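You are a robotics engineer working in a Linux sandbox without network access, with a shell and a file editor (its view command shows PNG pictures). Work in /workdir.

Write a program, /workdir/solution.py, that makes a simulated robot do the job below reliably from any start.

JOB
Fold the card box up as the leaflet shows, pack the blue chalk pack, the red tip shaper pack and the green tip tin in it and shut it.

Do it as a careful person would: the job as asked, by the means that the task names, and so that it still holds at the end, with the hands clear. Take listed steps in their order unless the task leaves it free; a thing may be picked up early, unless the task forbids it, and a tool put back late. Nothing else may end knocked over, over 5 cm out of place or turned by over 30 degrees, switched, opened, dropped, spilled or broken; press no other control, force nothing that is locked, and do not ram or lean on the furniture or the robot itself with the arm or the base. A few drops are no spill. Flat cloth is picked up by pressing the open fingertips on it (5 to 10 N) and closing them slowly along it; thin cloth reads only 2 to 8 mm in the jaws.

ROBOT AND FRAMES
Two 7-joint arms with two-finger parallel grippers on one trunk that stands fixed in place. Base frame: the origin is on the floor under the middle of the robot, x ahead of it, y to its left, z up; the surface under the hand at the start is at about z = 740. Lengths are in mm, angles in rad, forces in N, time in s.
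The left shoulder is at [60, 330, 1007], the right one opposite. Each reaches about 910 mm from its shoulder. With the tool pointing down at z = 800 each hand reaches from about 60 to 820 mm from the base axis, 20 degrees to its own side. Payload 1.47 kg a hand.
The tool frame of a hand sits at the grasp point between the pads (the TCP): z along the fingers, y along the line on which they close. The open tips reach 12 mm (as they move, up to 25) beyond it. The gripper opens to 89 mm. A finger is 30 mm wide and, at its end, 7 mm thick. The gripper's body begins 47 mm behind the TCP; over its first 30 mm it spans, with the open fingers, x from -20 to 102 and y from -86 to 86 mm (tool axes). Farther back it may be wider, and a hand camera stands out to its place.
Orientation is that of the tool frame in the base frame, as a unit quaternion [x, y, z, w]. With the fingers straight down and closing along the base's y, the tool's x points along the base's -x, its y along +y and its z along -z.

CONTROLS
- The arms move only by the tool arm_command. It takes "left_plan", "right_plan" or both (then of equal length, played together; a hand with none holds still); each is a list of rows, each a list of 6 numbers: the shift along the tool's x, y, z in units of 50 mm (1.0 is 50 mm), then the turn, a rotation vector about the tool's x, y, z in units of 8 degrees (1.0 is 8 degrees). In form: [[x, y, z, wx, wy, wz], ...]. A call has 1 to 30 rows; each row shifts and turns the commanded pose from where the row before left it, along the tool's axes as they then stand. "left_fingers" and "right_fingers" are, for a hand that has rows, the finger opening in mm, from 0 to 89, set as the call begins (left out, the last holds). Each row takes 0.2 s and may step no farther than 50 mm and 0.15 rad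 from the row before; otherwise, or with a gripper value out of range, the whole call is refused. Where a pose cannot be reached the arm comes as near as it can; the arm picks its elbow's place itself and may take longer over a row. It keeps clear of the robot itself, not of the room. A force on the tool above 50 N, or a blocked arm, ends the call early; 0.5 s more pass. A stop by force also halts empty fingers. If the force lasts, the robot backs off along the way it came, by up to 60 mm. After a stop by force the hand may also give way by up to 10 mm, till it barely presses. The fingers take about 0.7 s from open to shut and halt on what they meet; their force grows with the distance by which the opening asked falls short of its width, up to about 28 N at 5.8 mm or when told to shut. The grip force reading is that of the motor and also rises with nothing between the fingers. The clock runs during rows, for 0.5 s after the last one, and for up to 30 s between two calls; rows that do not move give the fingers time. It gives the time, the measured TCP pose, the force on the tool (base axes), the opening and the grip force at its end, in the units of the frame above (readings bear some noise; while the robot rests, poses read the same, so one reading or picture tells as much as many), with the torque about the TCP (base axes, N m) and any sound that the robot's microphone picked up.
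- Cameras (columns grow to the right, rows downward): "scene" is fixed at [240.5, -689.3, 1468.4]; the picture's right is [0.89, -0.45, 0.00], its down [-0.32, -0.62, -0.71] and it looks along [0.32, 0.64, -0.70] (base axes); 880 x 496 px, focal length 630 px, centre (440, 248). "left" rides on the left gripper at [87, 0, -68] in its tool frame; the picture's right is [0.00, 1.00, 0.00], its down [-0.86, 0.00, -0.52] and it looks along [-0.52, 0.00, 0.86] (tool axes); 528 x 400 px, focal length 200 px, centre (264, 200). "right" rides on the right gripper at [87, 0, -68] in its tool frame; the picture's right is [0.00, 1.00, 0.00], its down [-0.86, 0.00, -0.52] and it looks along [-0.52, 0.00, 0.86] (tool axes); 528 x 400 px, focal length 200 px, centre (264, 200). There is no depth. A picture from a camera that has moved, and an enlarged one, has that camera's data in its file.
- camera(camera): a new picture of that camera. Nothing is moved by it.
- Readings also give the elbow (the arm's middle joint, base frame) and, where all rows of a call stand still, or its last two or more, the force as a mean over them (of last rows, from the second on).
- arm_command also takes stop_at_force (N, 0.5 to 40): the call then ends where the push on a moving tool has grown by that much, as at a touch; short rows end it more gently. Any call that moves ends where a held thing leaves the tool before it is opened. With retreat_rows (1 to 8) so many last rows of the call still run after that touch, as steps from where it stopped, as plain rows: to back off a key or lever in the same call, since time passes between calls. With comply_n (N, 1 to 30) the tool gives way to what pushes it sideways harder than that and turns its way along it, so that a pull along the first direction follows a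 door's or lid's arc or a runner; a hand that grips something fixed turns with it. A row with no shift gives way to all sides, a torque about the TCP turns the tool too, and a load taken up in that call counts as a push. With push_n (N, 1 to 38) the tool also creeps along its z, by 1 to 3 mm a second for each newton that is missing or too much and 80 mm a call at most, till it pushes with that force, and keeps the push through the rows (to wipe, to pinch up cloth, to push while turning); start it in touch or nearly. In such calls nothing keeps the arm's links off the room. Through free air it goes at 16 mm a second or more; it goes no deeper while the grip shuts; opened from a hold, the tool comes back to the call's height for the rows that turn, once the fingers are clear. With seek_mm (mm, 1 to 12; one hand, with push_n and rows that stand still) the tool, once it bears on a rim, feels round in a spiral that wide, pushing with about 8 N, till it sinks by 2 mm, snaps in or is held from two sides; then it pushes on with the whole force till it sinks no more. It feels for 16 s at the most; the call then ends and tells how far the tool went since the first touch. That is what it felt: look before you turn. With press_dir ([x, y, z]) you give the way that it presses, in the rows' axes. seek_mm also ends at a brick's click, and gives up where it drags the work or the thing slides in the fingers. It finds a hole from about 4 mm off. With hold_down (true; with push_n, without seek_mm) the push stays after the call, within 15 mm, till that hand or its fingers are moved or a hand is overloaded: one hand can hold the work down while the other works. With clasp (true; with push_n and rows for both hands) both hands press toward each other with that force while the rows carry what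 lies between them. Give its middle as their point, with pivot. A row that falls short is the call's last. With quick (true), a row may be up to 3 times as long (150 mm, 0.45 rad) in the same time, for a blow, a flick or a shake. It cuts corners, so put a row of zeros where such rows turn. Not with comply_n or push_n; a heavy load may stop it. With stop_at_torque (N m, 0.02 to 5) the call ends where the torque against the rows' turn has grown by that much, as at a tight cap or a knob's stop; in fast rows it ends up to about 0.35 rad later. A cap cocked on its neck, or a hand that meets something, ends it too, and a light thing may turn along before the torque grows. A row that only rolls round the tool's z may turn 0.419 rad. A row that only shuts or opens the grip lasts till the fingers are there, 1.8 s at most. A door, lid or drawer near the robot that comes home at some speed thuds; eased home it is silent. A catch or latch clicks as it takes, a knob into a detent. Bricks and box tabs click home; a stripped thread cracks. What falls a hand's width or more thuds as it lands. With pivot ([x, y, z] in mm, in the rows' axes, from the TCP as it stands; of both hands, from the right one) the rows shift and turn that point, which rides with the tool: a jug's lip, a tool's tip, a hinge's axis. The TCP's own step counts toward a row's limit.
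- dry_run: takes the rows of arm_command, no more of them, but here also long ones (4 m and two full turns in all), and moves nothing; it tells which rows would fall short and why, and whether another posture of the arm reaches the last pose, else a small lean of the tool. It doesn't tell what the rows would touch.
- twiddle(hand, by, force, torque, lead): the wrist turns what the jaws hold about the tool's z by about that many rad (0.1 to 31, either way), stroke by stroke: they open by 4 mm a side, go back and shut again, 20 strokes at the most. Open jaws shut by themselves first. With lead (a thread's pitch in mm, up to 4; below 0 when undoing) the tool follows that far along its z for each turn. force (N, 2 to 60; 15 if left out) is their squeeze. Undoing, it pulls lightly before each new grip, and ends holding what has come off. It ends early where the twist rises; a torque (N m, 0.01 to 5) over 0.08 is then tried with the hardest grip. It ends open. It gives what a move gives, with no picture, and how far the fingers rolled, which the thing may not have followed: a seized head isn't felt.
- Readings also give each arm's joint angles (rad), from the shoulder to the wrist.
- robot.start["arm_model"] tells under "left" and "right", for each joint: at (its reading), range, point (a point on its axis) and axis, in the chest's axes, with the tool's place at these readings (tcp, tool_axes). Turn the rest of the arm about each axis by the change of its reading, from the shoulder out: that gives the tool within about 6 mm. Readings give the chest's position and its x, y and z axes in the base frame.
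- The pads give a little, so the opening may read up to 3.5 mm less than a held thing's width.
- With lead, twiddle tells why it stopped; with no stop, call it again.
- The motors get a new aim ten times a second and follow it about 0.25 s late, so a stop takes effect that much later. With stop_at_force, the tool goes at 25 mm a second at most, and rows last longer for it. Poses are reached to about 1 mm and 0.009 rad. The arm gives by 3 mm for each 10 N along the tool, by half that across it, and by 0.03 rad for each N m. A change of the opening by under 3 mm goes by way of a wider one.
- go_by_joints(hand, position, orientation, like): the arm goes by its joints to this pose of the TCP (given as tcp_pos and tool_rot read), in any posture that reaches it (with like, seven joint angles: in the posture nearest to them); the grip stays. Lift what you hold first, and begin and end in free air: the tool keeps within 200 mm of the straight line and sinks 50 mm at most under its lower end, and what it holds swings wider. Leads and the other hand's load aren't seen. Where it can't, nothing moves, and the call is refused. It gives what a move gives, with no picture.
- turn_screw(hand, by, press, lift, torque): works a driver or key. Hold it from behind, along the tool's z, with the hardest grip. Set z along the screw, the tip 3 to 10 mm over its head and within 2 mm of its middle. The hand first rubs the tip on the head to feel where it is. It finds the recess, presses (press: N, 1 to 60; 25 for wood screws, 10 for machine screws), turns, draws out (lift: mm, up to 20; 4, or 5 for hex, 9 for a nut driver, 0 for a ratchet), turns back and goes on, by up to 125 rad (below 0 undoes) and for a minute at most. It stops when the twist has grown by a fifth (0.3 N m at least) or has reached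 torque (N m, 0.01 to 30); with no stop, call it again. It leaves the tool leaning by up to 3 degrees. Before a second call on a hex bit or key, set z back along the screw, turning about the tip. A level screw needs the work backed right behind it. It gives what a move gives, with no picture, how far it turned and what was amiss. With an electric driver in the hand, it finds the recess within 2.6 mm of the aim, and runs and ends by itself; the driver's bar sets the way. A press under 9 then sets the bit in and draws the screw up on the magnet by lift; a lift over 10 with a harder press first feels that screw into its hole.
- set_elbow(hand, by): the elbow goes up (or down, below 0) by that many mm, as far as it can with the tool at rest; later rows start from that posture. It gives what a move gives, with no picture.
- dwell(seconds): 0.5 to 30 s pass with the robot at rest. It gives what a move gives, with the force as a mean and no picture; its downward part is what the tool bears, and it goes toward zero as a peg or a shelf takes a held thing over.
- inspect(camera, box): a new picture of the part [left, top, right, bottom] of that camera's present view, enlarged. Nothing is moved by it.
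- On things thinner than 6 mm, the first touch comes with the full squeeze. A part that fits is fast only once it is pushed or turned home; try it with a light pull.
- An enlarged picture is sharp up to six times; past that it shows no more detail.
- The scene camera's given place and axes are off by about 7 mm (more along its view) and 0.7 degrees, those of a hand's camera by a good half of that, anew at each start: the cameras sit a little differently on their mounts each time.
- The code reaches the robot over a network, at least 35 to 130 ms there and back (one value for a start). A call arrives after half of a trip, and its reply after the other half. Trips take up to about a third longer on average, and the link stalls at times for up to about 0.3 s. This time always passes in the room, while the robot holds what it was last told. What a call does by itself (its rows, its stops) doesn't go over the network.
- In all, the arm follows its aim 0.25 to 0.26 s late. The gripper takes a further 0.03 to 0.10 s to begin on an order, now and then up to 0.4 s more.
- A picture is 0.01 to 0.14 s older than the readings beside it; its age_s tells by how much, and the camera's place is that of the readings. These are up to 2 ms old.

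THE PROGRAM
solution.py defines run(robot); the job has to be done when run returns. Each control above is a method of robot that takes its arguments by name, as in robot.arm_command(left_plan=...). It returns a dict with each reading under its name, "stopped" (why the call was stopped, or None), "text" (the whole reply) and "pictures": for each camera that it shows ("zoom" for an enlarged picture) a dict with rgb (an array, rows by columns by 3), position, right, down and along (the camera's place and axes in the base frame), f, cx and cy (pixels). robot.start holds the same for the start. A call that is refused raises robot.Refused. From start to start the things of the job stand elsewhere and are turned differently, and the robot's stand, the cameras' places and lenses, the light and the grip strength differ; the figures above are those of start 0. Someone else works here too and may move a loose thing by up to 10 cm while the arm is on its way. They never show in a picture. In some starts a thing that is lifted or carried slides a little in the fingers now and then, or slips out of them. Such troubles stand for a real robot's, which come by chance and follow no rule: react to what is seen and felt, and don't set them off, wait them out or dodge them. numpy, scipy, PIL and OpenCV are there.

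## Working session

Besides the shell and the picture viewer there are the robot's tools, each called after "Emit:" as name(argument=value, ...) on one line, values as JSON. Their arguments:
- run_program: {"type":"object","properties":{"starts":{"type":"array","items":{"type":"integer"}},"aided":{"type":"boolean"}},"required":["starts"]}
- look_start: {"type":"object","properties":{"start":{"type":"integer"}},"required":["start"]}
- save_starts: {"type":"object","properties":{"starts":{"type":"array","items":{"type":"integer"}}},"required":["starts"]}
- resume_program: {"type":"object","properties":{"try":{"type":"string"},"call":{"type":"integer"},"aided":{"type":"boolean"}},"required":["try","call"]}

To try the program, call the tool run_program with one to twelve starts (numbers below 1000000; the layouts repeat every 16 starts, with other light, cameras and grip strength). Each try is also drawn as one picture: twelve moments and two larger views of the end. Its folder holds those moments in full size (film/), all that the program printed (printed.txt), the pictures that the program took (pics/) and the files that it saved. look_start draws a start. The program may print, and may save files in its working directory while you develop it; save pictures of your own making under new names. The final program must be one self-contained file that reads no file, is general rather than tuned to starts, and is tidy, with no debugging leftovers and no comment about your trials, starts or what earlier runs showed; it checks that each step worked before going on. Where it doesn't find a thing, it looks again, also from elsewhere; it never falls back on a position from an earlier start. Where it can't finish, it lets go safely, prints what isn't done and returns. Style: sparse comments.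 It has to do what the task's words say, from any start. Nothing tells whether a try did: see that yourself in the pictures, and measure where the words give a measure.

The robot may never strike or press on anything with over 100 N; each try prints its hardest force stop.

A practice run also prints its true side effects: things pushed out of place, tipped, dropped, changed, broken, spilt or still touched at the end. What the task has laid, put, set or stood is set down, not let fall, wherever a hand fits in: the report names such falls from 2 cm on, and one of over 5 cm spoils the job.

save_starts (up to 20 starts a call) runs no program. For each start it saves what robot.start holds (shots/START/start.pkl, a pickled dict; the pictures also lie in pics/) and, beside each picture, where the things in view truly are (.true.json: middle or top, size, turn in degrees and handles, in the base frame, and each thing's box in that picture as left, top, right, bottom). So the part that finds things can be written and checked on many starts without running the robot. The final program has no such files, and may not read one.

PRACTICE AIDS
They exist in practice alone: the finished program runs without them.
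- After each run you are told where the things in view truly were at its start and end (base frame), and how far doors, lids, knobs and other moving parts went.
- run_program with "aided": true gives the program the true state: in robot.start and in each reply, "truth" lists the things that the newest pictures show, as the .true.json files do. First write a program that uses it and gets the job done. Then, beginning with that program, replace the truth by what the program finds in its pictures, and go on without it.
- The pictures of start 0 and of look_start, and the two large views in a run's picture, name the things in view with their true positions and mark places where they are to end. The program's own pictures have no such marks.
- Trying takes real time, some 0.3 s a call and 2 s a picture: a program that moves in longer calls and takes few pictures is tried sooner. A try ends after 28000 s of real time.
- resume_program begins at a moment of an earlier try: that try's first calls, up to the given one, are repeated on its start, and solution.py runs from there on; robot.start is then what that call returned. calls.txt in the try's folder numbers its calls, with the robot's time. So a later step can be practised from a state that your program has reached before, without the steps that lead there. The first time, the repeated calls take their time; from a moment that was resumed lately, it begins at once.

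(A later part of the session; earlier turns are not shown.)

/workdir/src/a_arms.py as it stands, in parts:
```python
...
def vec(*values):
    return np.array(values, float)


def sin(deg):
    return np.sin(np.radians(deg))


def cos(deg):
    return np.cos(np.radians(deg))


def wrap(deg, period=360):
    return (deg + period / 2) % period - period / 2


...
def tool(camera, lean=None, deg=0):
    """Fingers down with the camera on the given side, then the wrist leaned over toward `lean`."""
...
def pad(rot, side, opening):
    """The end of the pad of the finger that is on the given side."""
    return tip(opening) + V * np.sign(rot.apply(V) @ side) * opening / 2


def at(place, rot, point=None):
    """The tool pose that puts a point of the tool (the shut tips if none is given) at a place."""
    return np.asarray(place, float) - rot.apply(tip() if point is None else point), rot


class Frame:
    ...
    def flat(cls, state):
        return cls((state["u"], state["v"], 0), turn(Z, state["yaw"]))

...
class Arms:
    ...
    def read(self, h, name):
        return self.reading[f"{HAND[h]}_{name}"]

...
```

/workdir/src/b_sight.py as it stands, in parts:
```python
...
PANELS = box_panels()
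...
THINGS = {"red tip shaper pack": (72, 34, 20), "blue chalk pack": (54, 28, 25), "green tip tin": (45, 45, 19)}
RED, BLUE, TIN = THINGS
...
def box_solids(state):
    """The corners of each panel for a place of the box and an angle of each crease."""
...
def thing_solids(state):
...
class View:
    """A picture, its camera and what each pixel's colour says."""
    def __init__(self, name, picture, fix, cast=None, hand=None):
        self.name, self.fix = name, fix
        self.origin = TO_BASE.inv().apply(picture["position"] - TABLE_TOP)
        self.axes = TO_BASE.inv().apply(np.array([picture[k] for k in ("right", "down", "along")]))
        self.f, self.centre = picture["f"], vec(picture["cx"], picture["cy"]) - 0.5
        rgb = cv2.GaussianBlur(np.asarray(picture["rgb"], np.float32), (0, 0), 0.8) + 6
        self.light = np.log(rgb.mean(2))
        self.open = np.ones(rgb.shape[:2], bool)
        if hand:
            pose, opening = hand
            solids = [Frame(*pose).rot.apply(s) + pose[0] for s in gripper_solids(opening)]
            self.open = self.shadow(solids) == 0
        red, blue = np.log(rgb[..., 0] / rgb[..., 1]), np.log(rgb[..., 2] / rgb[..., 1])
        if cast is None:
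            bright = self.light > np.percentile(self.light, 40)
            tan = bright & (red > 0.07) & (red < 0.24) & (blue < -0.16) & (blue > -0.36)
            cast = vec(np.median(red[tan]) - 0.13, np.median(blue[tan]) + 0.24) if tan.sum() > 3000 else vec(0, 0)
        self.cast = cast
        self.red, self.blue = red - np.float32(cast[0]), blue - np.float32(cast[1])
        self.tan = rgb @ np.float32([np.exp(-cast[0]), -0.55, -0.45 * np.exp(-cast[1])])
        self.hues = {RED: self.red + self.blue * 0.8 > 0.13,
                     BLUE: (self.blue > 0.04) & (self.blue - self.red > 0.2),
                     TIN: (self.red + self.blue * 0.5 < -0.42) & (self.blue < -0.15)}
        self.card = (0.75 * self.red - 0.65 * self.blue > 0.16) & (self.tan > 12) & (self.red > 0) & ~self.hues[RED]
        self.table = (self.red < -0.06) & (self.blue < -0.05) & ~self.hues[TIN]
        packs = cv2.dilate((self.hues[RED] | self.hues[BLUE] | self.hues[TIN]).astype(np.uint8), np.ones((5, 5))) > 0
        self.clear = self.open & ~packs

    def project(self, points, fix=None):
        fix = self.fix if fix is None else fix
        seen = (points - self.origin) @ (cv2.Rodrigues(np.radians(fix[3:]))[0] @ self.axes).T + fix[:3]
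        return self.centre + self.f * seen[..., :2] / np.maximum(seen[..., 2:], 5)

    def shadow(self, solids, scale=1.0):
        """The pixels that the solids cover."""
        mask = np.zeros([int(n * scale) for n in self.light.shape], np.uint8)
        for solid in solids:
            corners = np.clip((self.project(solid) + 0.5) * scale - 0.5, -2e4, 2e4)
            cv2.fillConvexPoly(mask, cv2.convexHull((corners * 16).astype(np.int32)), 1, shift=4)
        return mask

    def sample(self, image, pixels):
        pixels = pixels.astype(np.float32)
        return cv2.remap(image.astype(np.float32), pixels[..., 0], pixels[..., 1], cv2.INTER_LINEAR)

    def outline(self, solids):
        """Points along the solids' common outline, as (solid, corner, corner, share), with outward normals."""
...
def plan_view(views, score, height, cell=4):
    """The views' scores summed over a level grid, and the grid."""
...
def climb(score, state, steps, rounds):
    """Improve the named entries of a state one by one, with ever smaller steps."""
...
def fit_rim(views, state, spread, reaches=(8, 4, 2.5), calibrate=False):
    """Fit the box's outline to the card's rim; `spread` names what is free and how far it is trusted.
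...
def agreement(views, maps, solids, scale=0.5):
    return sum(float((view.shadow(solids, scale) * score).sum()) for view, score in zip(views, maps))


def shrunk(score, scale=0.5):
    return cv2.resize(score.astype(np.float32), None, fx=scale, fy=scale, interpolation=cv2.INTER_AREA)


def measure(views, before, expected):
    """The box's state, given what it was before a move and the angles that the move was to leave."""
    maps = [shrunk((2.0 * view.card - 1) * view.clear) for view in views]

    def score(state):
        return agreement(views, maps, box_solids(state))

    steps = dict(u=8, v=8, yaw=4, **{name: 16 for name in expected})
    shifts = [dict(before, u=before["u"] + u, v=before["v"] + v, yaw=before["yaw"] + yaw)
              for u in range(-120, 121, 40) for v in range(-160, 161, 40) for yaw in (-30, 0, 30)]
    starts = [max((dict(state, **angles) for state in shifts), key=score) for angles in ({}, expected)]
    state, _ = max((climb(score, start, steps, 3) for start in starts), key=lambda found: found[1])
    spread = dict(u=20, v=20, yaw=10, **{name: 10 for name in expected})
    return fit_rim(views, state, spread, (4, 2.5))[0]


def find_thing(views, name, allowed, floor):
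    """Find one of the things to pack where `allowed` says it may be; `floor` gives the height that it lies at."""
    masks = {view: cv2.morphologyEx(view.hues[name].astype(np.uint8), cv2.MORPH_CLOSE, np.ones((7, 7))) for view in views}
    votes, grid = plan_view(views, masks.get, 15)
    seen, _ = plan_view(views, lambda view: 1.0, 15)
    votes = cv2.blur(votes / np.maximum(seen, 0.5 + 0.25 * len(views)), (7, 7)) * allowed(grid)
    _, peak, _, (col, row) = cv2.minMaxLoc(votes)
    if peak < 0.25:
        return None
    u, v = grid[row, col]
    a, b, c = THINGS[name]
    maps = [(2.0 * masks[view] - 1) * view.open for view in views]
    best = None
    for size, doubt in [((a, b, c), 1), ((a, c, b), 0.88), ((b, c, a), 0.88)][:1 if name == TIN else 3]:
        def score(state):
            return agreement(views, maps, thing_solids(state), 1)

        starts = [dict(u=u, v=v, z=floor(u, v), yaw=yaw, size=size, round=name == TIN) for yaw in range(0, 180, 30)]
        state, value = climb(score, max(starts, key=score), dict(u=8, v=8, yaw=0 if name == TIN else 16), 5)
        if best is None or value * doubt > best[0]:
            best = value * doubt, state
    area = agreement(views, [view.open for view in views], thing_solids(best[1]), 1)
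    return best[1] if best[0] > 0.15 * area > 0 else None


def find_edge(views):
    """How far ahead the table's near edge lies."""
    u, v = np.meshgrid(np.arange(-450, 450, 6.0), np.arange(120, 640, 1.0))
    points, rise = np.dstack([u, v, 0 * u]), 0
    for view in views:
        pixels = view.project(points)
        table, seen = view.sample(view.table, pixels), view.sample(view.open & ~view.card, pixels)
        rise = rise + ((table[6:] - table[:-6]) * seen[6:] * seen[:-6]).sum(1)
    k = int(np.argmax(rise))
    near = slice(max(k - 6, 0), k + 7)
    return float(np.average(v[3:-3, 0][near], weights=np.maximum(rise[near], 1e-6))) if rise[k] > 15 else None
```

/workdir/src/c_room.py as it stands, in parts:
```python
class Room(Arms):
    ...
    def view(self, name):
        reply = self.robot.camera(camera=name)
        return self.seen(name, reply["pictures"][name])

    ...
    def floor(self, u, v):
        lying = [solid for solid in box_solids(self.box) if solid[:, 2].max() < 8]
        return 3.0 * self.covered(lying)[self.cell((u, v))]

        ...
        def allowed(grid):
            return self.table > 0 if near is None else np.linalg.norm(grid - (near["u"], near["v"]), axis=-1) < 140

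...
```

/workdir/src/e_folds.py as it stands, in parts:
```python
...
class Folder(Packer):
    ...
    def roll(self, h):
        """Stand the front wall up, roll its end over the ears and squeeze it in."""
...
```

View /workdir/runs/040_start11/film.png

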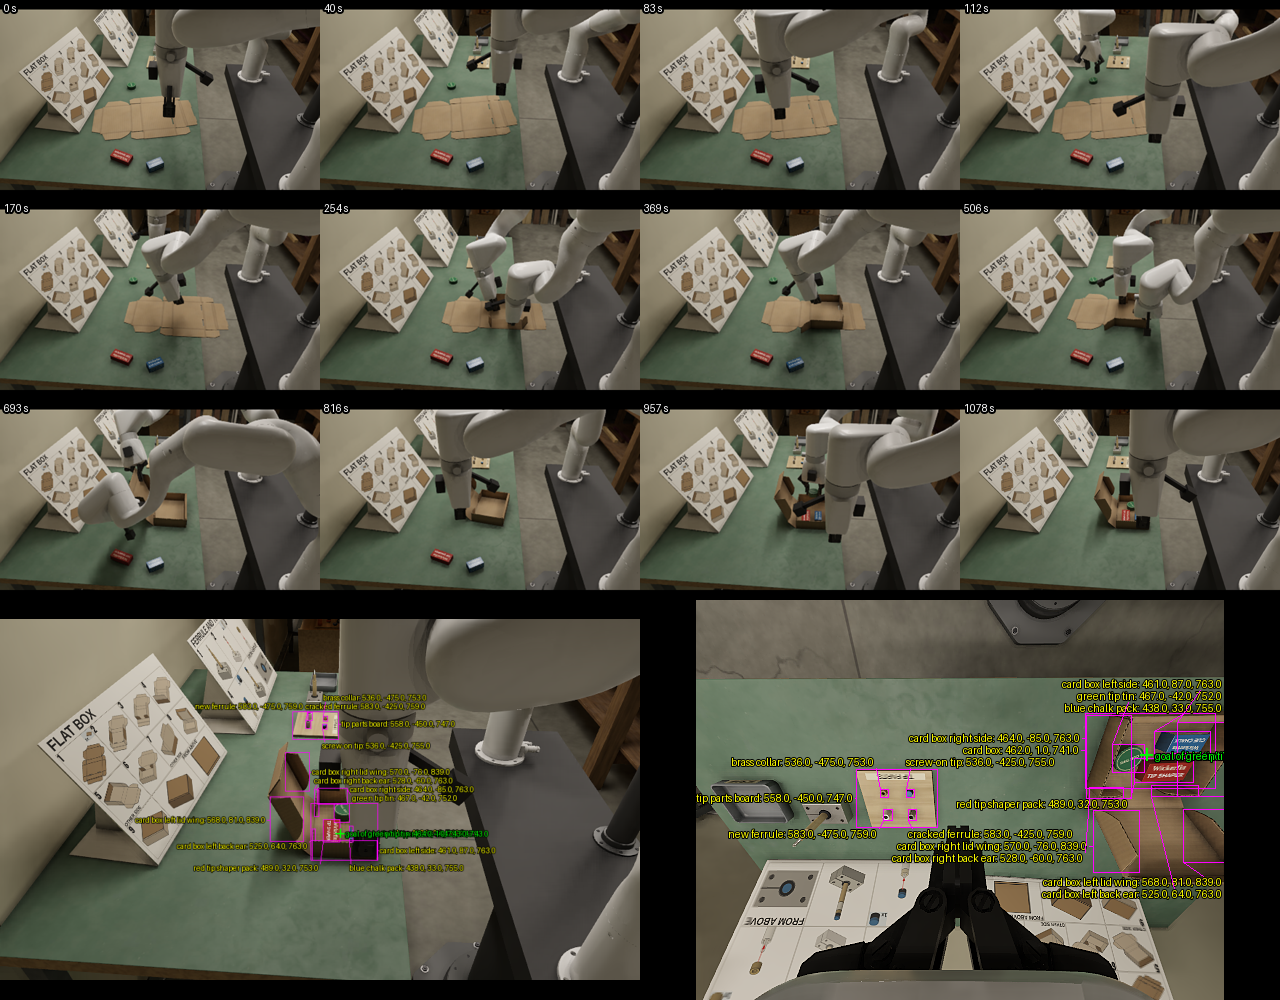

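```bash
cd /workdir; awk '$1+0>=378 && $1+0<=390 || $1+0>=412 && $1+0<=423 || $1+0>=478 && $1+0<=490' runs/040_start11/log.txt | cut -c1-190; grep -E "short|REFUSED|heard" runs/040_start11/log.txt | cut -c1-260 | head -20
cat > dev/off.py <<'EOF'
import pickle,json,glob,time,sys
exec(''.join(open(f).read() for f in sorted(glob.glob('/workdir/src/[ab]_*.py'))))
np.set_printoptions(precision=1,suppress=True,linewidth=200)
def mkviews(raws):
    out=[]
    for name,pic,fix,cast,hand in raws:
        v=View(name,pic,fix,cast,hand and ((hand[0][0],Rot.from_quat(hand[0][1])),hand[1]));v.rgb=pic['rgb'];out.append(v)
    return out
def draw(view,solids,k=2,col=(255,0,255),im=None):
    if im is None: im=cv2.resize(view.rgb,None,fx=k,fy=k,interpolation=cv2.INTER_CUBIC)
    for s in solids:
        q=(view.project(s)+.5)*k-.5;n=len(q)//2
        cv2.polylines(im,[(q[n:]*16).astype(np.int32)],True,col,1,cv2.LINE_AA,4)
    return im
def crop(view,im,pts,k,size):
    c=view.project(pts).mean(0)*k;x,y=int(c[0]-size/2),int(c[1]-size/2)
    p=np.pad(im,((size,size),(size,size),(0,0)));x=int(np.clip(x,-size,im.shape[1]));y=int(np.clip(y,-size,im.shape[0]))
    return p[y+size:y+2*size,x+size:x+2*size]
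def sheet(ims,n,out):
    ims=ims+[ims[0]*0]*(-len(ims)%n)
    cv2.imwrite(out,np.vstack([np.hstack(ims[i:i+n]) for i in range(0,len(ims),n)])[...,::-1])
EOF
cat > dev/t2.py <<'EOF'
exec(open('/workdir/dev/off.py').read())
ims=[]
for f in sorted(glob.glob('runs/040_start11/thing_*gre.pkl')):
    raws,name,t,got=pickle.load(open(f,'rb'))
    if int(f.split('_')[-2]) not in (17,23,32,38,57,67,359,372,477,493,524,528,532):continue
    c=vec(-t['centre'][1],t['centre'][0],t['centre'][2]-740+9.5)
    for v in mkviews(raws):
        q=v.project(c[None])[0]
        if not(10<q[0]<518 and 10<q[1]<390):continue
        im=crop(v,cv2.resize(v.rgb,None,fx=3,fy=3,interpolation=cv2.INTER_CUBIC),c[None],3,150).copy()
        m=v.shadow(thing_solids(dict(u=c[0],v=c[1],z=c[2]-19,yaw=0,size=(45,45,19),round=True)))>0
        ring=(cv2.dilate(m.astype(np.uint8),np.ones((15,15)))>0)&~(cv2.dilate(m.astype(np.uint8),np.ones((5,5)))>0)
        print(f[-12:-8],v.name,np.median(v.rgb[m],0),'r %.2f b %.2f l %.2f'%tuple(np.median(x[m]) for x in(v.red,v.blue,v.light)),'| ring r %.2f b %.2f l %.2f'%tuple(np.median(x[ring]) for x in(v.red,v.blue,v.light)),'hit %.2f'%v.hues[TIN][m].mean())
        ims.append(im)
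sheet(ims,8,'view/t.png')
EOF
python3 dev/t2.py
```

```text
378 769s pick<pack: L(-246,629,70) F(-0,0,-1) w65 | b(0,0,0)
379 772s pick<pack: L(-246,626,29) F(-0,-0,0) w65 | b(0,0,0)
380 773s grip<pick: L(-245,627,30) F(0,-0,-0) w34 | b(0,0,0)
381 778s carry<pack: L(-13,500,80) F(-1,-0,-0) w34 | b(17,-2,-8)
382 779s carry<pack: L(-14,498,80) F(1,-0,-0) w34 | b(17,-2,-8)
383 780s carry<pack: L(-14,498,74) F(-0,0,1) w34 STOP row 3 (left hand): the force on the tool changed by as much as w | b(17,-2,-8)
384 784s carry<pack: L(-245,627,60) F(-0,-1,-1) w34 | b(17,-2,-8)
385 787s carry<pack: L(-245,626,30) F(-0,-1,-1) w34 STOP row 9 (left hand): the force on the tool changed by as much as w | b(17,-2,-8)
386 788s grip<release: L(-245,626,30) F(-0,0,-1) w43 | b(17,-2,-8)
387 790s rise<release: L(-245,626,89) F(-0,-1,-1) w43 | b(17,-2,-8)
388 791s rise<pack: R(319,399,220) F(0,0,0) w0 L(-247,625,200) F(-0,-0,-1) w43 | b(17,-2,-8)
389 794s home<look: R(190,10,190) F(-1,-0,-1) w0 L(-190,9,192) F(1,-1,-1) w0 | b(17,-2,-8)
390 795s ease<home: L(-189,9,191) F(1,-0,1) w0 | b(17,-2,-8)
412 829s pick<pack: L(-245,627,70) F(0,0,0) w63 | b(0,0,0)
413 832s pick<pack: L(-245,628,27) F(-1,0,0) w63 | b(0,0,0)
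414 833s grip<pick: L(-244,628,28) F(0,-0,-0) w34 | b(0,0,0)
415 838s carry<pack: L(9,498,81) F(0,0,-1) w34 | b(2,0,-1)
416 839s carry<pack: L(7,499,80) F(-0,0,-1) w34 | b(2,0,-1)
417 843s carry<pack: L(7,500,31) F(-0,0,1) w34 STOP row 15 (left hand): the force on the tool changed by as much as  | b(3,2,-1)
418 844s grip<release: L(7,500,31) F(-0,-0,1) w43 | b(3,2,-1)
419 845s rise<release: L(7,499,91) F(0,-0,0) w43 | b(3,2,-1)
420 846s rise<pack: R(321,400,220) F(-1,0,-0) w0 L(7,499,200) F(0,-1,0) w43 | b(3,2,-1)
421 850s home<look: R(191,9,189) F(-0,1,-0) w0 L(-189,10,190) F(-1,-0,-1) w0 | b(3,2,-1)
422 852s ease<home: R(191,10,189) F(-0,-0,-0) w0 | b(3,2,-1)
423 854s ease<home: L(-188,10,190) F(0,-0,-0) w0 | b(3,2,-1)
478 944s pick<pack: R(238,671,69) F(-0,-1,-0) w75 | b(0,0,0)
479 946s pick<pack: R(237,672,26) F(-1,-0,0) w75 | b(0,0,0)
480 948s grip<pick: R(237,672,26) F(-0,1,1) w44 | b(0,0,0)
481 955s carry<pack: R(93,488,78) F(-0,0,0) w44 | BW=48 b(-29,-13,12)
482 957s carry<pack: R(73,462,78) F(-1,0,-0) w44 | b(-29,-13,12)
483 958s carry<pack: R(71,463,79) F(0,1,1) w44 | b(-29,-13,12)
484 959s carry<pack: R(70,463,70) F(-1,-0,0) w44 STOP row 4 (right hand): the force on the tool changed by as much as  | b(-29,-13,12)
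485 965s carry<pack: R(199,623,78) F(1,0,1) w0 STOP row 27 (right hand): the held thing left the tool; the commanded | b(-29,-13,12)
486 969s carry<pack: R(199,623,24) F(1,-0,1) w0 STOP row 15 (right hand): the force on the tool changed by as much as | b(-29,-13,12)
487 971s grip<release: R(199,622,24) F(-0,1,-1) w53 | b(-29,-13,12)
488 972s rise<release: R(199,622,89) F(0,-0,0) w53 | b(-29,-13,12)
489 974s rise<pack: R(200,621,200) F(0,-1,-1) w53 L(-319,400,219) F(0,0,1) w0 | b(-29,-13,12)
490 976s home<look: R(188,11,190) F(-0,-0,-0) w0 L(-189,9,191) F(-1,0,0) w0 | b(-29,-13,12)
237 468s snap<lock_front: R(1,-67,69) F(2,-0,6) w0 [heard: click, click] | WT=81 IW=98 b(4,5,0)
0017 right [127. 135. 116.] r -0.09 b -0.09 l 4.87 | ring r -0.16 b -0.14 l 4.46 hit 0.12
0032 right [ 74. 105.  74.] r -0.30 b -0.26 l 4.53 | ring r -0.21 b -0.16 l 4.59 hit 0.52
0038 right [67. 93. 68.] r -0.26 b -0.24 l 4.43 | ring r -0.16 b -0.14 l 4.43 hit 0.43
0057 right [50. 72. 50.] r -0.30 b -0.28 l 4.19 | ring r -0.16 b -0.14 l 4.30 hit 0.52
0067 right [117. 125. 107.] r -0.10 b -0.11 l 4.79 | ring r -0.15 b -0.14 l 4.40 hit 0.12
0372 right [ 76. 105.  74.] r -0.28 b -0.25 l 4.54 | ring r -0.20 b -0.15 l 4.57 hit 0.47
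0477 right [58. 81. 58.] r -0.28 b -0.25 l 4.30 | ring r -0.16 b -0.14 l 4.40 hit 0.47
0493 right [155. 166. 152.] r -0.10 b -0.05 l 5.09 | ring r -0.18 b -0.14 l 4.52 hit 0.00
0524 right [56. 80. 53.] r -0.19 b -0.32 l 4.23 | ring r 0.16 b -0.27 l 4.39 hit 0.37
0524 left [ 79. 107.  78.] r -0.19 b -0.26 l 4.55 | ring r 0.17 b -0.27 l 4.46 hit 0.25
0528 right [63. 85. 58.] r -0.20 b -0.29 l 4.32 | ring r 0.16 b -0.26 l 4.41 hit 0.38
0528 left [137. 154. 131.] r -0.07 b -0.12 l 4.97 | ring r 0.16 b -0.26 l 4.53 hit 0.00
0532 right [79. 87. 57.] r -0.20 b -0.31 l 4.35 | ring r 0.16 b -0.26 l 4.39 hit 0.34
0532 left [ 78. 110.  79.] r -0.19 b -0.26 l 4.55 | ring r 0.18 b -0.26 l 4.56 hit 0.24
```

View /workdir/view/t.png

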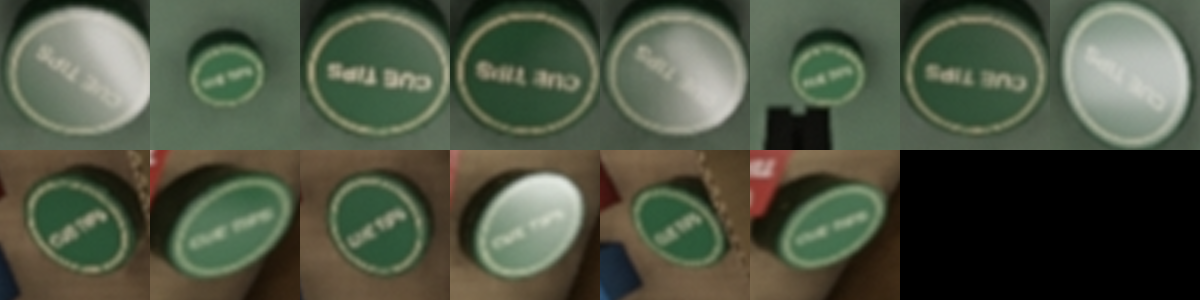

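```bash
cd /workdir; cat > dev/t3.py <<'EOF'
exec(open('/workdir/dev/off.py').read())
ims=[]
for f in sys.argv[1:]:
    raws,before,expected,true,got,things=pickle.load(open(f,'rb'))
    for v in mkviews(raws):
        c=Frame.flat(got).out((vec(0,40,45),tool(V)))[0][None]
        raw=cv2.resize(v.rgb,None,fx=2,fy=2,interpolation=cv2.INTER_CUBIC)
        im=draw(v,box_solids(got));im[cv2.resize((v.card*v.clear).astype(np.uint8),None,fx=2,fy=2,interpolation=0)==0]//=2
        ims+=[crop(v,raw,c,2,400),crop(v,im,c,2,400)]
sheet(ims,4,'view/t.png')
EOF
python3 dev/t3.py runs/040_start11/look_{0144,0283,0355}.pkl
```

```text
(no output)
```

View /workdir/view/t.png

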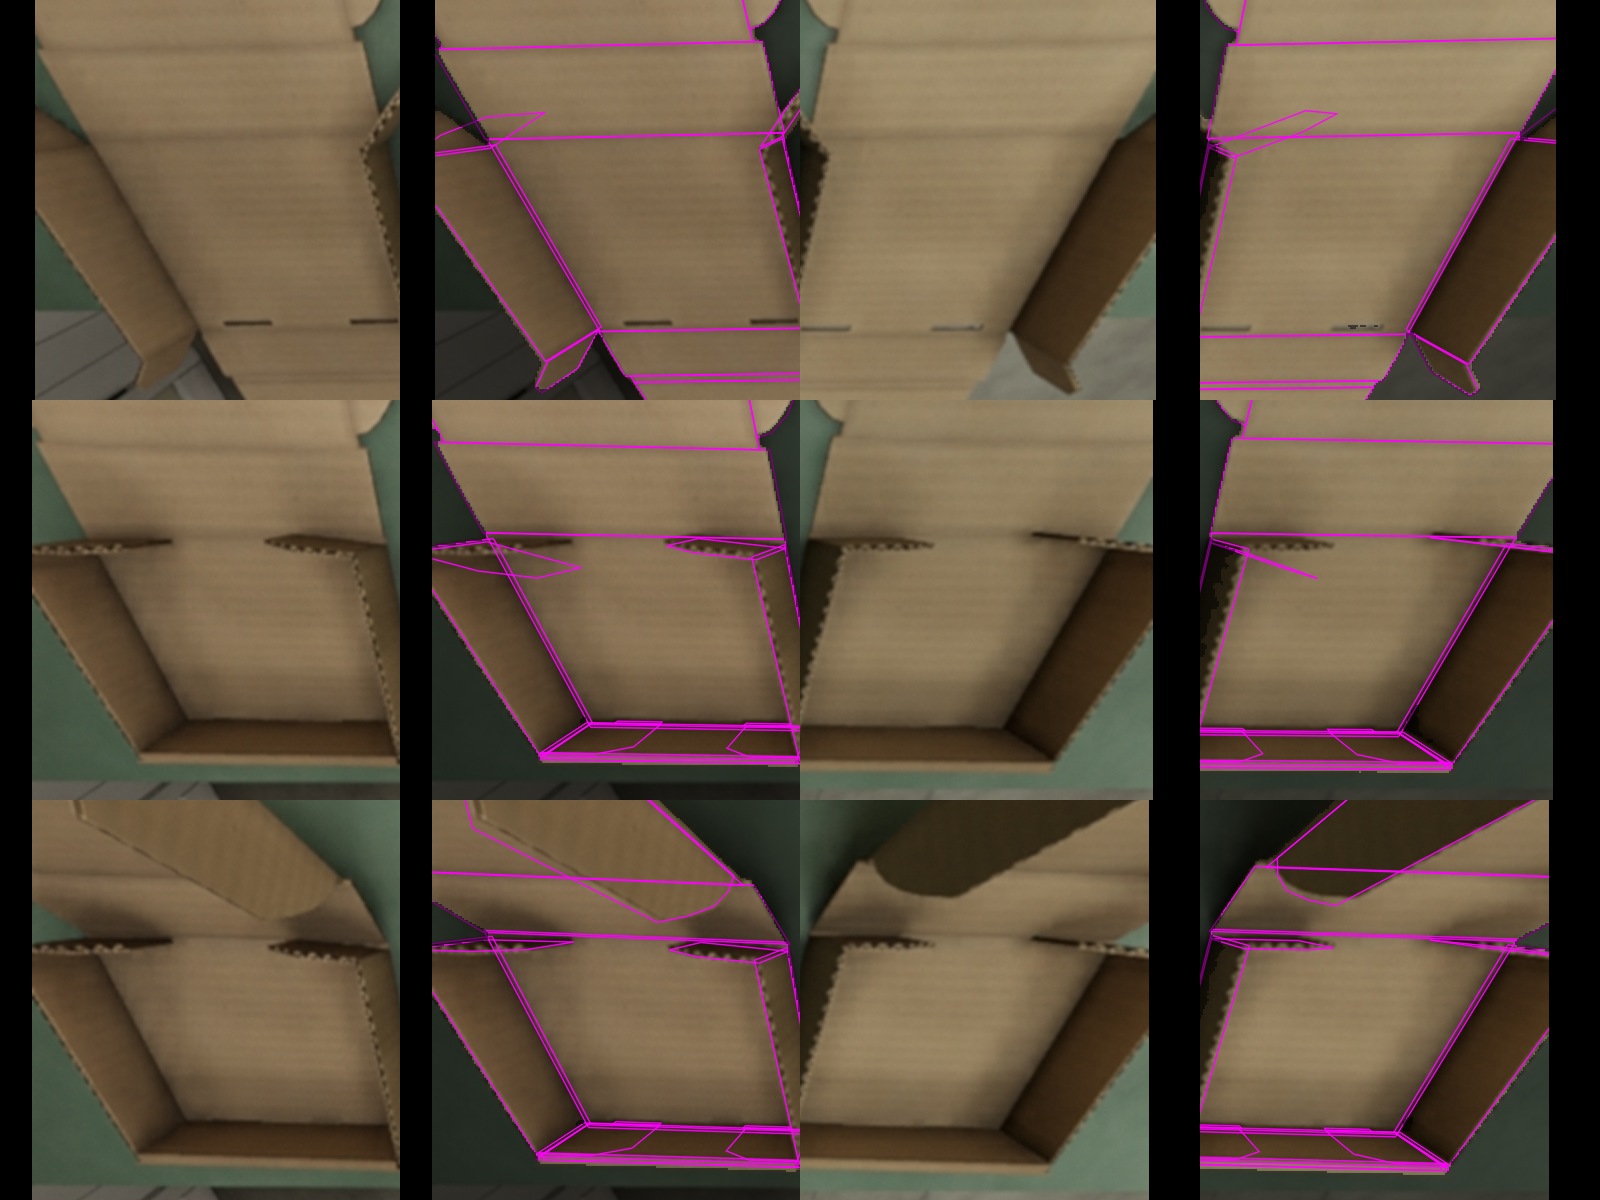

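```bash
cd /workdir; python3 - <<'EOF'
p='/workdir/src/b_sight.py';s=open(p).read()
a=s.index("def measure(views");b=s.index("def find_thing(views")
s=s[:a]+'''def edges(views, solid):
    """How well a solid's outline lies on steps of brightness."""
    steps = []
    for view in views:
        *_, spots, normals = view.outline([solid])
        probes = spots[:, None] + normals[:, None] * vec(-1.3, 1.3)[:, None]
        inner, outer = view.sample(view.light, probes).T
        steps.append(np.minimum(np.abs(outer - inner), 0.2)[view.sample(view.open, probes).min(1) > 0.9])
    return np.concatenate(steps + [np.zeros(5)]).mean()


def measure(views, before, expected):
    """The box's state, given what it was before a move and the angles that the move was to leave."""
    maps = [shrunk((2.0 * view.card - 1) * view.clear) for view in views]
    loose = [name for name in expected if name.endswith(("ear", "wing"))]
    walls = [name for name in expected if name not in loose and name != "top"]

    def score(state):
        return agreement(views, maps, box_solids(state))

    def fit(shifts):
        found = []
        for angles in ({}, expected)[:1 + bool(expected)]:
            state = max((dict(before, u=before["u"] + u, v=before["v"] + v, yaw=before["yaw"] + yaw, **angles)
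                         for u, v, yaw in shifts), key=score)
            state, _ = climb(score, state, dict(u=12, v=12, yaw=6), 2)
            found.append(climb(score, state, dict(u=4, v=4, yaw=2, **dict.fromkeys(walls, 12)), 3))
        state, _ = max(found, key=lambda pair: pair[1])
        return fit_rim(views, state, dict(u=20, v=20, yaw=10, **dict.fromkeys(walls, 10)), (4, 2.5))

    state, share = fit([(0, 0, 0)])
    if share < 0.7:
        far = [(u, v, yaw) for u in range(-120, 121, 40) for v in range(-160, 161, 40) for yaw in range(-60, 61, 30)]
        state, share = max((state, share), fit(far), key=lambda pair: pair[1])
    for name in loose:
        k = list(PANELS).index(name)
        state[name] = max(range(-70, 130, 2), key=lambda angle: edges(views, box_solids({**state, name: angle})[k]))
    return state, share


'''+s[b:]
open(p,'w').write(s)
EOF
cat > dev/t4.py <<'EOF'
exec(open('/workdir/dev/off.py').read())
AB={'left side': 'LS', 'right side': 'RS', 'left front ear': 'LFE', 'right front ear': 'RFE', 'left back ear': 'LBE', 'right back ear': 'RBE',
        'front': 'FW', 'top': 'WT', 'inner': 'IW', 'back': 'BW', 'lid': 'LID', 'left wing': 'LW', 'right wing': 'RW', 'flap': 'FL'}
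for f in sys.argv[1:]:
    raws,before,expected,st,got,things=pickle.load(open(f,'rb'));views=mkviews(raws);t0=time.time()
    got,share=measure(views,before,expected);st=st or got
    print(f[5:8],f[-8:-4],f"{share:.2f} err({got['u'] - st['u']:.1f},{got['v'] - st['v']:.1f},{wrap(got['yaw'] - st['yaw']):.1f})",' '.join(f'{AB[k]}={got[k]:.0f}/{st[k]:.0f}' for k in expected),f'{time.time()-t0:.1f}s')
EOF
python3 dev/t4.py runs/040_start11/look_*.pkl
```

```text
040 0088 0.98 err(1.0,-0.2,-0.0)  0.4s
040 0098 0.95 err(1.6,-0.9,-0.2)  0.8s
040 0121 0.83 err(0.2,-0.0,-0.2) RS=84/83 RFE=-44/-45 RBE=-44/-45 2.1s
040 0144 0.83 err(0.5,-0.5,0.2) LS=85/82 LFE=-46/-45 LBE=-58/-45 2.1s
040 0164 0.85 err(0.5,0.3,-0.0) RFE=82/81 RS=93/92 1.5s
040 0183 0.86 err(-0.1,0.3,0.2) LFE=82/84 LS=94/92 1.4s
040 0194 0.76 err(0.4,0.7,0.7)  0.4s
040 0211 0.76 err(0.4,-1.3,0.7) FW=42/40 0.9s
040 0249 0.81 err(1.0,1.1,0.8) FW=87/89 WT=84/81 IW=95/98 1.2s
040 0266 0.92 err(0.7,-0.6,-0.2) RBE=86/85 1.2s
040 0283 0.90 err(0.9,-1.0,0.2) LBE=90/90 1.5s
040 0304 0.95 err(0.3,-0.8,0.1) BW=50/46 LID=16/19 1.0sTraceback (most recent call last):
  File "/workdir/dev/t4.py", line 6, in <module>
    got,share=measure(views,before,expected);st=st or got
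              ~~~~~~~^^^^^^^^^^^^^^^^^^^^^^^
  File "<string>", line 500, in measure
  File "<string>", line 500, in <lambda>
  File "<string>", line 470, in edges
  File "<string>", line 335, in sample
cv2.error: OpenCV(4.12.0) /io/opencv/modules/imgproc/src/imgwarp.cpp:1703: error: (-215:Assertion failed) !_map1.empty() in function 'remap'
```

```bash
cd /workdir; python3 - <<'EOF'
p='/workdir/src/b_sight.py';s=open(p).read()
s=s.replace('''        pixels = pixels.astype(np.float32)
        return cv2.remap(''','''        pixels = pixels.astype(np.float32)
        if not pixels.size:
            return pixels[..., 0]
        return cv2.remap(''')
s=s.replace('''def find_thing(views, name, allowed, floor):
    """Find one of the things to pack where `allowed` says it may be; `floor` gives the height that it lies at."""
''','''def tin_votes(views, middle, half, cell, height):
    """The tin shows as a green disc with a pale rim; glare or distance can take either away."""
    steps = np.arange(-half, half + 1, cell)
    grid = np.stack(np.meshgrid(middle[0] + steps, middle[1] + steps), -1)
    points = np.dstack([grid, np.full(grid.shape[:2], float(height))])

    def ring(image, radius):
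        return np.stack([np.roll(image, (round(radius * sin(a) / cell), round(radius * cos(a) / cell)), (0, 1))
                         for a in range(0, 360, 20)])

    votes, counts = 0, 0
    for view in views:
        pixels = view.project(points)
        light, green, fits, seen = (view.sample(image, pixels) for image in (
            view.light, np.clip(-view.red - 0.5 * view.blue, 0.22, 0.5), (view.red < 0.03) & (view.blue < 0.02), view.open))
        rim = np.clip((ring(light, 20.3) - ring(light, 24.5)) / 0.12, -1, 1).mean(0)
        hue = np.clip((ring(green, 15) - ring(green, 32)) / 0.1, -1, 1).mean(0)
        seen = ring(seen, 24).mean(0) > 0.8
        votes = votes + seen * (np.maximum(rim, 0) + np.maximum(hue, 0)) * ring(fits, 15).mean(0)
        counts = counts + seen
    return votes / np.maximum(counts, 0.5 + 0.25 * len(views)), grid


def find_tin(views, middle, half, allowed, floor):
    for reach, cell in ((half, 2), (40, 1)):
        votes, grid = tin_votes(views, middle, reach, cell, floor(*middle) + THINGS[TIN][2])
        _, peak, _, (col, row) = cv2.minMaxLoc(cv2.GaussianBlur(votes, (0, 0), 0.7) * allowed(grid))
        middle = grid[row, col]
    return dict(u=middle[0], v=middle[1], z=floor(*middle), yaw=0, size=THINGS[TIN], round=True, peak=peak)


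def find_thing(views, name, allowed, floor):
    """Find one of the things to pack where `allowed` says it may be; `floor` gives the height that it lies at."""
''')
open(p,'w').write(s)
EOF
cat > dev/t5.py <<'EOF'
exec(open('/workdir/dev/off.py').read())
for f in sorted(glob.glob('runs/040_start11/thing_*gre.pkl')):
    raws,name,t,got=pickle.load(open(f,'rb'));views=mkviews(raws)
    c=vec(-t['centre'][1],t['centre'][0],t['centre'][2]-740-9.5);t0=time.time()
    ok=lambda g:(g[...,1]>350)&(g[...,1]<830)&(g[...,0]>-330)&(g[...,0]<400)
    fl=lambda u,v:3.0*(c[2]>1.5)
    r=find_tin(views,vec(0,590),440,ok,fl);t1=time.time()-t0
    r2=find_tin(views,vec(0,590),440,lambda g:ok(g)&(np.linalg.norm(g-c[:2],axis=-1)>30),fl)
    vis=sum(v.sample(v.open,v.project(c[None,None]+Z*19))[0,0]>.5 for v in views)
    print(f[-12:-8],len(views),vis,'err',vec(r['u'],r['v'])-c[:2],'%.2f next %.2f'%(r['peak'],r2['peak']),vec(r2['u'],r2['v']),'%.1fs'%t1)
EOF
python3 dev/t5.py
```

```text
0013 8 6 err [-1.  1.] 1.48 next 0.53 [259. 789.] 1.2s
0017 1 1 err [ -54. -263.] 0.82 next 0.82 [134. 410.] 0.1s
0023 2 0 err [-502. -294.] 0.92 next 0.92 [-314.  379.] 0.2s
0027 2 0 err [-514.  -51.] 0.81 next 0.81 [-326.  622.] 0.2s
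0032 2 2 err [ 1. -9.] 0.93 next 0.83 [-322.  430.] 0.2s
0038 1 1 err [0. 1.] 1.55 next 0.80 [334. 786.] 0.1s
0043 2 0 err [-501. -295.] 1.02 next 1.02 [-313.  378.] 0.3s
0047 2 0 err [-514.  -52.] 0.79 next 0.79 [-326.  621.] 0.2s
0052 2 2 err [ -2. -11.] 0.90 next 0.87 [-322.  428.] 0.2s
0057 1 1 err [-1.  2.] 1.53 next 0.81 [334. 766.] 0.1s
0067 1 1 err [0. 1.] 0.92 next 0.85 [193. 403.] 0.1s
0072 2 0 err [-522. -294.] 1.00 next 1.00 [-285.  379.] 0.2s
0076 2 0 err [-563.  -51.] 0.79 next 0.79 [-326.  622.] 0.2s
0081 2 0 err [-559. -243.] 0.79 next 0.79 [-322.  430.] 0.2s
0359 2 0 err [-552. -288.] 0.95 next 0.95 [-315.  385.] 0.2s
0363 2 0 err [-551. -293.] 1.04 next 1.04 [-314.  380.] 0.2s
0367 2 0 err [-193.  -46.] 0.94 next 0.94 [ 44. 627.] 0.2s
0372 2 0 err [-108. -248.] 0.78 next 0.78 [129. 425.] 0.2s
0393 2 0 err [-552. -288.] 0.99 next 0.99 [-315.  385.] 0.2s
0397 2 0 err [-523. -293.] 1.03 next 1.03 [-286.  380.] 0.2s
0401 2 0 err [-563.  -49.] 0.82 next 0.82 [-326.  624.] 0.3s
0406 2 0 err [-335. -225.] 0.91 next 0.91 [-98. 448.] 0.2s
0426 2 0 err [-551. -287.] 1.03 next 1.03 [-314.  386.] 0.2s
0430 2 0 err [-524. -293.] 1.01 next 1.01 [-287.  380.] 0.2s
0434 2 0 err [-563.  -47.] 0.82 next 0.82 [-326.  626.] 0.2s
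0439 2 0 err [ -71. -231.] 0.77 next 0.77 [166. 442.] 0.2s
0459 2 0 err [-551. -287.] 1.01 next 1.01 [-314.  386.] 0.2s
0463 2 0 err [-524. -294.] 0.98 next 0.98 [-287.  379.] 0.2s
0467 2 0 err [-563.  -48.] 0.81 next 0.81 [-326.  625.] 0.2s
0472 2 0 err [-559. -246.] 0.83 next 0.83 [-322.  427.] 0.2s
0477 1 1 err [-1.  1.] 1.45 next 0.83 [339. 792.] 0.1s
0493 2 1 err [-484. -186.] 1.02 next 1.02 [-314.  385.] 0.2s
0497 2 1 err [-1.  0.] 1.32 next 0.97 [-313.  379.] 0.2s
0501 2 1 err [ 0. -1.] 1.71 next 0.80 [-326.  624.] 0.2s
0506 2 1 err [ 1. -1.] 1.82 next 0.94 [-119.  427.] 0.2s
0511 1 1 err [0. 1.] 1.57 next 0.71 [374. 652.] 0.1s
0524 2 2 err [ 2. -1.] 1.82 next 1.01 [-315.  387.] 0.2s
0528 2 2 err [1. 0.] 1.42 next 1.00 [-285.  381.] 0.2s
0532 2 2 err [1. 0.] 1.67 next 0.94 [ 15. 616.] 0.2s
0537 2 2 err [2. 0.] 1.37 next 0.90 [-121.  452.] 0.2s
0543 2 2 err [-182.  -75.] 1.01 next 1.01 [-140.  392.] 0.2s
0548 2 2 err [1. 1.] 1.47 next 1.25 [ 55. 367.] 0.2s
```

```bash
cd /workdir; cat > dev/t6.py <<'EOF'
exec(open('/workdir/dev/off.py').read())
ck=pickle.load(open(sorted(glob.glob('runs/040_start11/ck_01*'))[0],'rb'))[2];table=ck['table'].astype(float)
def ok(g):
    c=np.clip(np.round((g-(-700,0))/4).astype(int),0,(349,259));return table[c[...,1],c[...,0]]>15
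rows=[]
for n in ('0017','0032','0372','0493','0506','0543','0548'):
    raws,name,t,got=pickle.load(open(glob.glob(f'runs/040_start11/thing_{n}_gre.pkl')[0],'rb'));views=mkviews(raws)
    v=views[0];votes,grid=tin_votes([v],vec(50,590),300,2,19)
    px=v.project(np.dstack([grid,np.full(grid.shape[:2],19.)])).astype(np.float32)
    im=cv2.remap(v.rgb,px[...,0],px[...,1],1)[::-1]
    g=cv2.remap(np.clip((-v.red-.5*v.blue-.15)/.4*255,0,255).astype(np.uint8),px[...,0],px[...,1],1)[::-1]
    rows.append(np.vstack([im,np.dstack([g]*3),np.dstack([np.clip(votes*ok(grid)*150,0,255).astype(np.uint8)[::-1]]*3)]))
cv2.imwrite('view/t.png',cv2.resize(np.hstack(rows),None,fx=.8,fy=.8)[...,::-1])
EOF
python3 dev/t6.py
```

```text
(no output)
```

View /workdir/view/t.png

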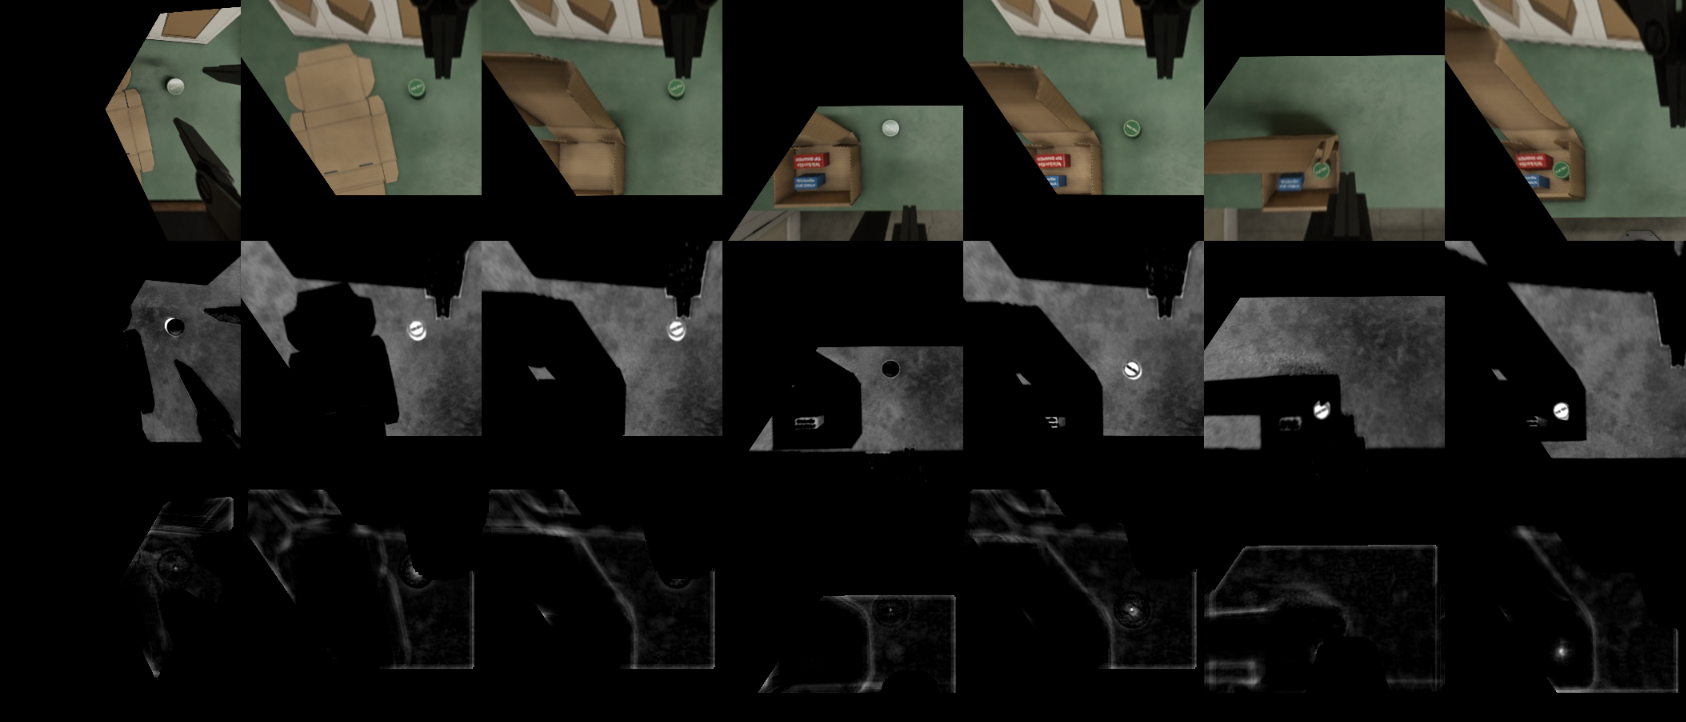

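```bash
cd /workdir; python3 - <<'EOF'
p='/workdir/src/b_sight.py';s=open(p).read()
a=s.index("def tin_votes(");b=s.index("def find_edge(views")
s=s[:a]+'''def find_tin(views, middle, half, allowed, floor):
    """The tin shows as a disc, deep green or white with glare, with a pale rim."""
    def ring(image, radius):
        return np.stack([np.roll(image, (round(radius * sin(a) / cell), round(radius * cos(a) / cell)), (0, 1))
                         for a in range(0, 360, 20)])

    for reach, cell in ((half + 40, 2), (50, 1)):
        grid = np.stack(np.meshgrid(*(np.arange(c - reach, c + reach + 1, cell) for c in middle)), -1)
        points = np.dstack([grid, np.full(grid.shape[:2], floor(*middle) + THINGS[TIN][2])])
        votes = counts = 0
        for view in views:
            pixels = view.project(points)
            light, green, glare, seen = (view.sample(x, pixels) for x in (view.light, view.hues[TIN], view.glare, view.open))
            disc = np.concatenate([ring(np.maximum(green, glare), r) for r in (9, 14, 17)]).mean(0)
            disc = np.clip(1.4 * disc, 0, 1) - 4 * ring(glare, 31).mean(0) - ring(green, 31).mean(0)
            rim = (np.clip((ring(light, 20.3) - ring(light, 24.5)) / 0.12, -1, 1) * ring(seen, 27)).mean(0)
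            votes = votes + np.maximum(disc + np.maximum(rim - 0.25, 0) * np.clip(4 * disc, 0, 1), 0)
            counts = counts + seen
        votes = cv2.GaussianBlur(votes / np.maximum(counts, 0.5 + 0.25 * len(views)), (0, 0), 0.8)
        inside = np.abs(grid - middle).max(-1) <= reach - 40
        _, peak, _, (col, row) = cv2.minMaxLoc(votes * (allowed(grid) & inside))
        middle = grid[row, col]
    return dict(u=middle[0], v=middle[1], z=floor(*middle), yaw=0, size=THINGS[TIN], round=True, peak=peak)


def find_pack(views, name, allowed, floor):
    """Find a pack where `allowed` says it may be; `floor` gives the height that it lies at."""
    masks = {view: cv2.morphologyEx(view.hues[name].astype(np.uint8), cv2.MORPH_CLOSE, np.ones((7, 7))) for view in views}
    votes, grid = plan_view(views, masks.get, 15)
    seen, _ = plan_view(views, lambda view: 1.0, 15)
    votes = cv2.blur(votes / np.maximum(seen, 0.5 + 0.25 * len(views)), (7, 7)) * allowed(grid)
    _, peak, _, (col, row) = cv2.minMaxLoc(votes)
    if peak < 0.25:
        return None
    u, v = grid[row, col]
    a, b, c = THINGS[name]
    maps = [shrunk((2.0 * masks[view] - 1) * view.open, 1) for view in views]

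    def score(state):
        return agreement(views, maps, thing_solids(state), 1)

    found = []
    for size, doubt in ((a, b, c), 1), ((a, c, b), 0.88), ((b, c, a), 0.88):
        starts = [dict(u=u, v=v, z=floor(u, v), yaw=yaw, size=size, round=False) for yaw in range(0, 180, 30)]
        state, value = climb(score, max(starts, key=score), dict(u=8, v=8, yaw=16), 5)
        found.append((value * doubt, state))
    value, state = max(found, key=lambda pair: pair[0])
    return state if value > 0.15 * agreement(views, [view.open for view in views], thing_solids(state), 1) > 0 else None


'''+s[b:]
s=s.replace('''        packs = cv2.dilate(''','''        usual = np.median(self.light[self.table]) if self.table.any() else np.inf
        self.glare = (self.light > usual + 0.25) & (np.abs(self.red + 0.06) < 0.08) & (np.abs(self.blue + 0.06) < 0.075)
        packs = cv2.dilate(''')
open(p,'w').write(s)
EOF
cat > dev/t5.py <<'EOF'
exec(open('/workdir/dev/off.py').read())
for d in sys.argv[1:]:
  table=pickle.load(open(sorted(glob.glob(d+'/ck_01*'))[0],'rb'))[2]['table'].astype(float);o=''
  def ok(g):
    c=np.clip(np.round((g-(-700,0))/4).astype(int),0,(349,259));return table[c[...,1],c[...,0]]>12
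  for f in sorted(glob.glob(d+'/thing_*gre.pkl')):
    raws,name,t,got=pickle.load(open(f,'rb'));views=mkviews(raws)
    c=vec(-t['centre'][1],t['centre'][0],t['centre'][2]-740-9.5);t0=time.time()
    fl=lambda u,v:3.0*(c[2]>1.5)
    r=find_tin(views,vec(0,590),440,ok,fl);t1=time.time()-t0
    r2=find_tin(views,vec(0,590),440,lambda g:ok(g)&(np.linalg.norm(g-c[:2],axis=-1)>30),fl)
    vis=sum(v.sample(v.open,v.project(c[None,None]+Z*19))[0,0]>.5 for v in views)
    if vis or r['peak']>.25:print(f[-12:-8],len(views),vis,'err',vec(r['u'],r['v'])-c[:2],'%.2f next %.2f'%(r['peak'],r2['peak']),vec(r2['u'],r2['v']),'%.1fs'%t1)
EOF
python3 dev/t5.py runs/040_start11
```

```text
0013 8 6 err [-1.  0.] 1.40 next 0.37 [160. 662.] 2.8s
0017 1 1 err [0. 2.] 1.66 next 0.47 [149. 836.] 0.7s
0023 2 0 err [ 202. -155.] 0.61 next 0.61 [390. 518.] 0.5s
0027 2 0 err [ 229. -156.] 0.42 next 0.42 [417. 517.] 0.4s
0032 2 2 err [ 1. -1.] 1.63 next 0.47 [159. 663.] 0.5s
0038 1 1 err [-177. -289.] 1.15 next 1.15 [ 11. 384.] 0.2s
0043 2 0 err [ 203. -155.] 0.62 next 0.62 [391. 518.] 0.9s
0047 2 0 err [ 227. -155.] 0.46 next 0.46 [415. 518.] 0.4s
0052 2 2 err [ 6. -2.] 1.00 next 0.66 [381. 875.] 0.8s
0057 1 1 err [-180. -290.] 1.19 next 1.19 [  8. 383.] 0.3s
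0067 1 1 err [0. 1.] 1.62 next 0.66 [385. 779.] 0.3s
0072 2 0 err [ 153. -155.] 0.62 next 0.62 [390. 518.] 0.5s
0076 2 0 err [ 177. -156.] 0.50 next 0.50 [414. 517.] 1.1s
0081 2 0 err [-1. -1.] 0.99 next 0.61 [383. 873.] 0.5s
0359 2 0 err [ 155. -154.] 0.58 next 0.58 [392. 519.] 1.2s
0363 2 0 err [ 154. -155.] 0.63 next 0.63 [391. 518.] 0.5s
0367 2 0 err [ 178. -156.] 0.51 next 0.51 [415. 517.] 0.5s
0372 2 0 err [-1. -1.] 1.03 next 0.58 [396. 515.] 0.5s
0393 2 0 err [ 155. -154.] 0.58 next 0.58 [392. 519.] 1.0s
0397 2 0 err [ 154. -155.] 0.62 next 0.62 [391. 518.] 0.5s
0401 2 0 err [ 175. -162.] 0.47 next 0.47 [412. 511.] 1.0s
0406 2 0 err [-1. -1.] 1.02 next 0.37 [384. 868.] 0.4s
0426 2 0 err [ 156. -153.] 0.60 next 0.60 [393. 520.] 0.5s
0430 2 0 err [ 154. -155.] 0.62 next 0.62 [391. 518.] 0.4s
0434 2 0 err [ 180. -156.] 0.43 next 0.43 [417. 517.] 1.0s
0439 2 0 err [-1. -1.] 1.05 next 0.57 [396. 515.] 0.5s
0459 2 0 err [ 170. -163.] 0.42 next 0.42 [407. 510.] 0.9s
0463 2 0 err [ 154. -155.] 0.61 next 0.61 [391. 518.] 0.5s
0467 2 0 err [ 174. -162.] 0.48 next 0.48 [411. 511.] 0.9s
0472 2 0 err [-1. -1.] 1.00 next 0.46 [261. 807.] 0.5s
0477 1 1 err [-1.  1.] 1.07 next 0.94 [379. 789.] 0.3s
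0493 2 1 err [ 0. -1.] 1.66 next 0.49 [408. 510.] 0.4s
0497 2 1 err [-1.  0.] 0.91 next 0.61 [390. 518.] 0.8s
0501 2 1 err [ 0. -1.] 1.28 next 0.41 [418. 516.] 0.4s
0506 2 1 err [ 1. -1.] 1.55 next 0.54 [382. 876.] 0.9s
0511 1 1 err [0. 1.] 1.31 next 0.21 [167. 601.] 0.2s
0524 2 2 err [ 2. -1.] 1.41 next 0.43 [410. 518.] 0.9s
0528 2 2 err [1. 0.] 1.56 next 0.57 [387. 519.] 0.4s
0532 2 2 err [1. 0.] 1.32 next 0.49 [409. 513.] 1.0s
0537 2 2 err [ 8. -2.] 1.23 next 0.48 [380. 869.] 0.5s
0543 2 2 err [11.  1.] 0.52 next 0.58 [402. 516.] 0.5s
0548 2 2 err [ 8. -2.] 1.21 next 0.42 [220. 777.] 0.4s
```

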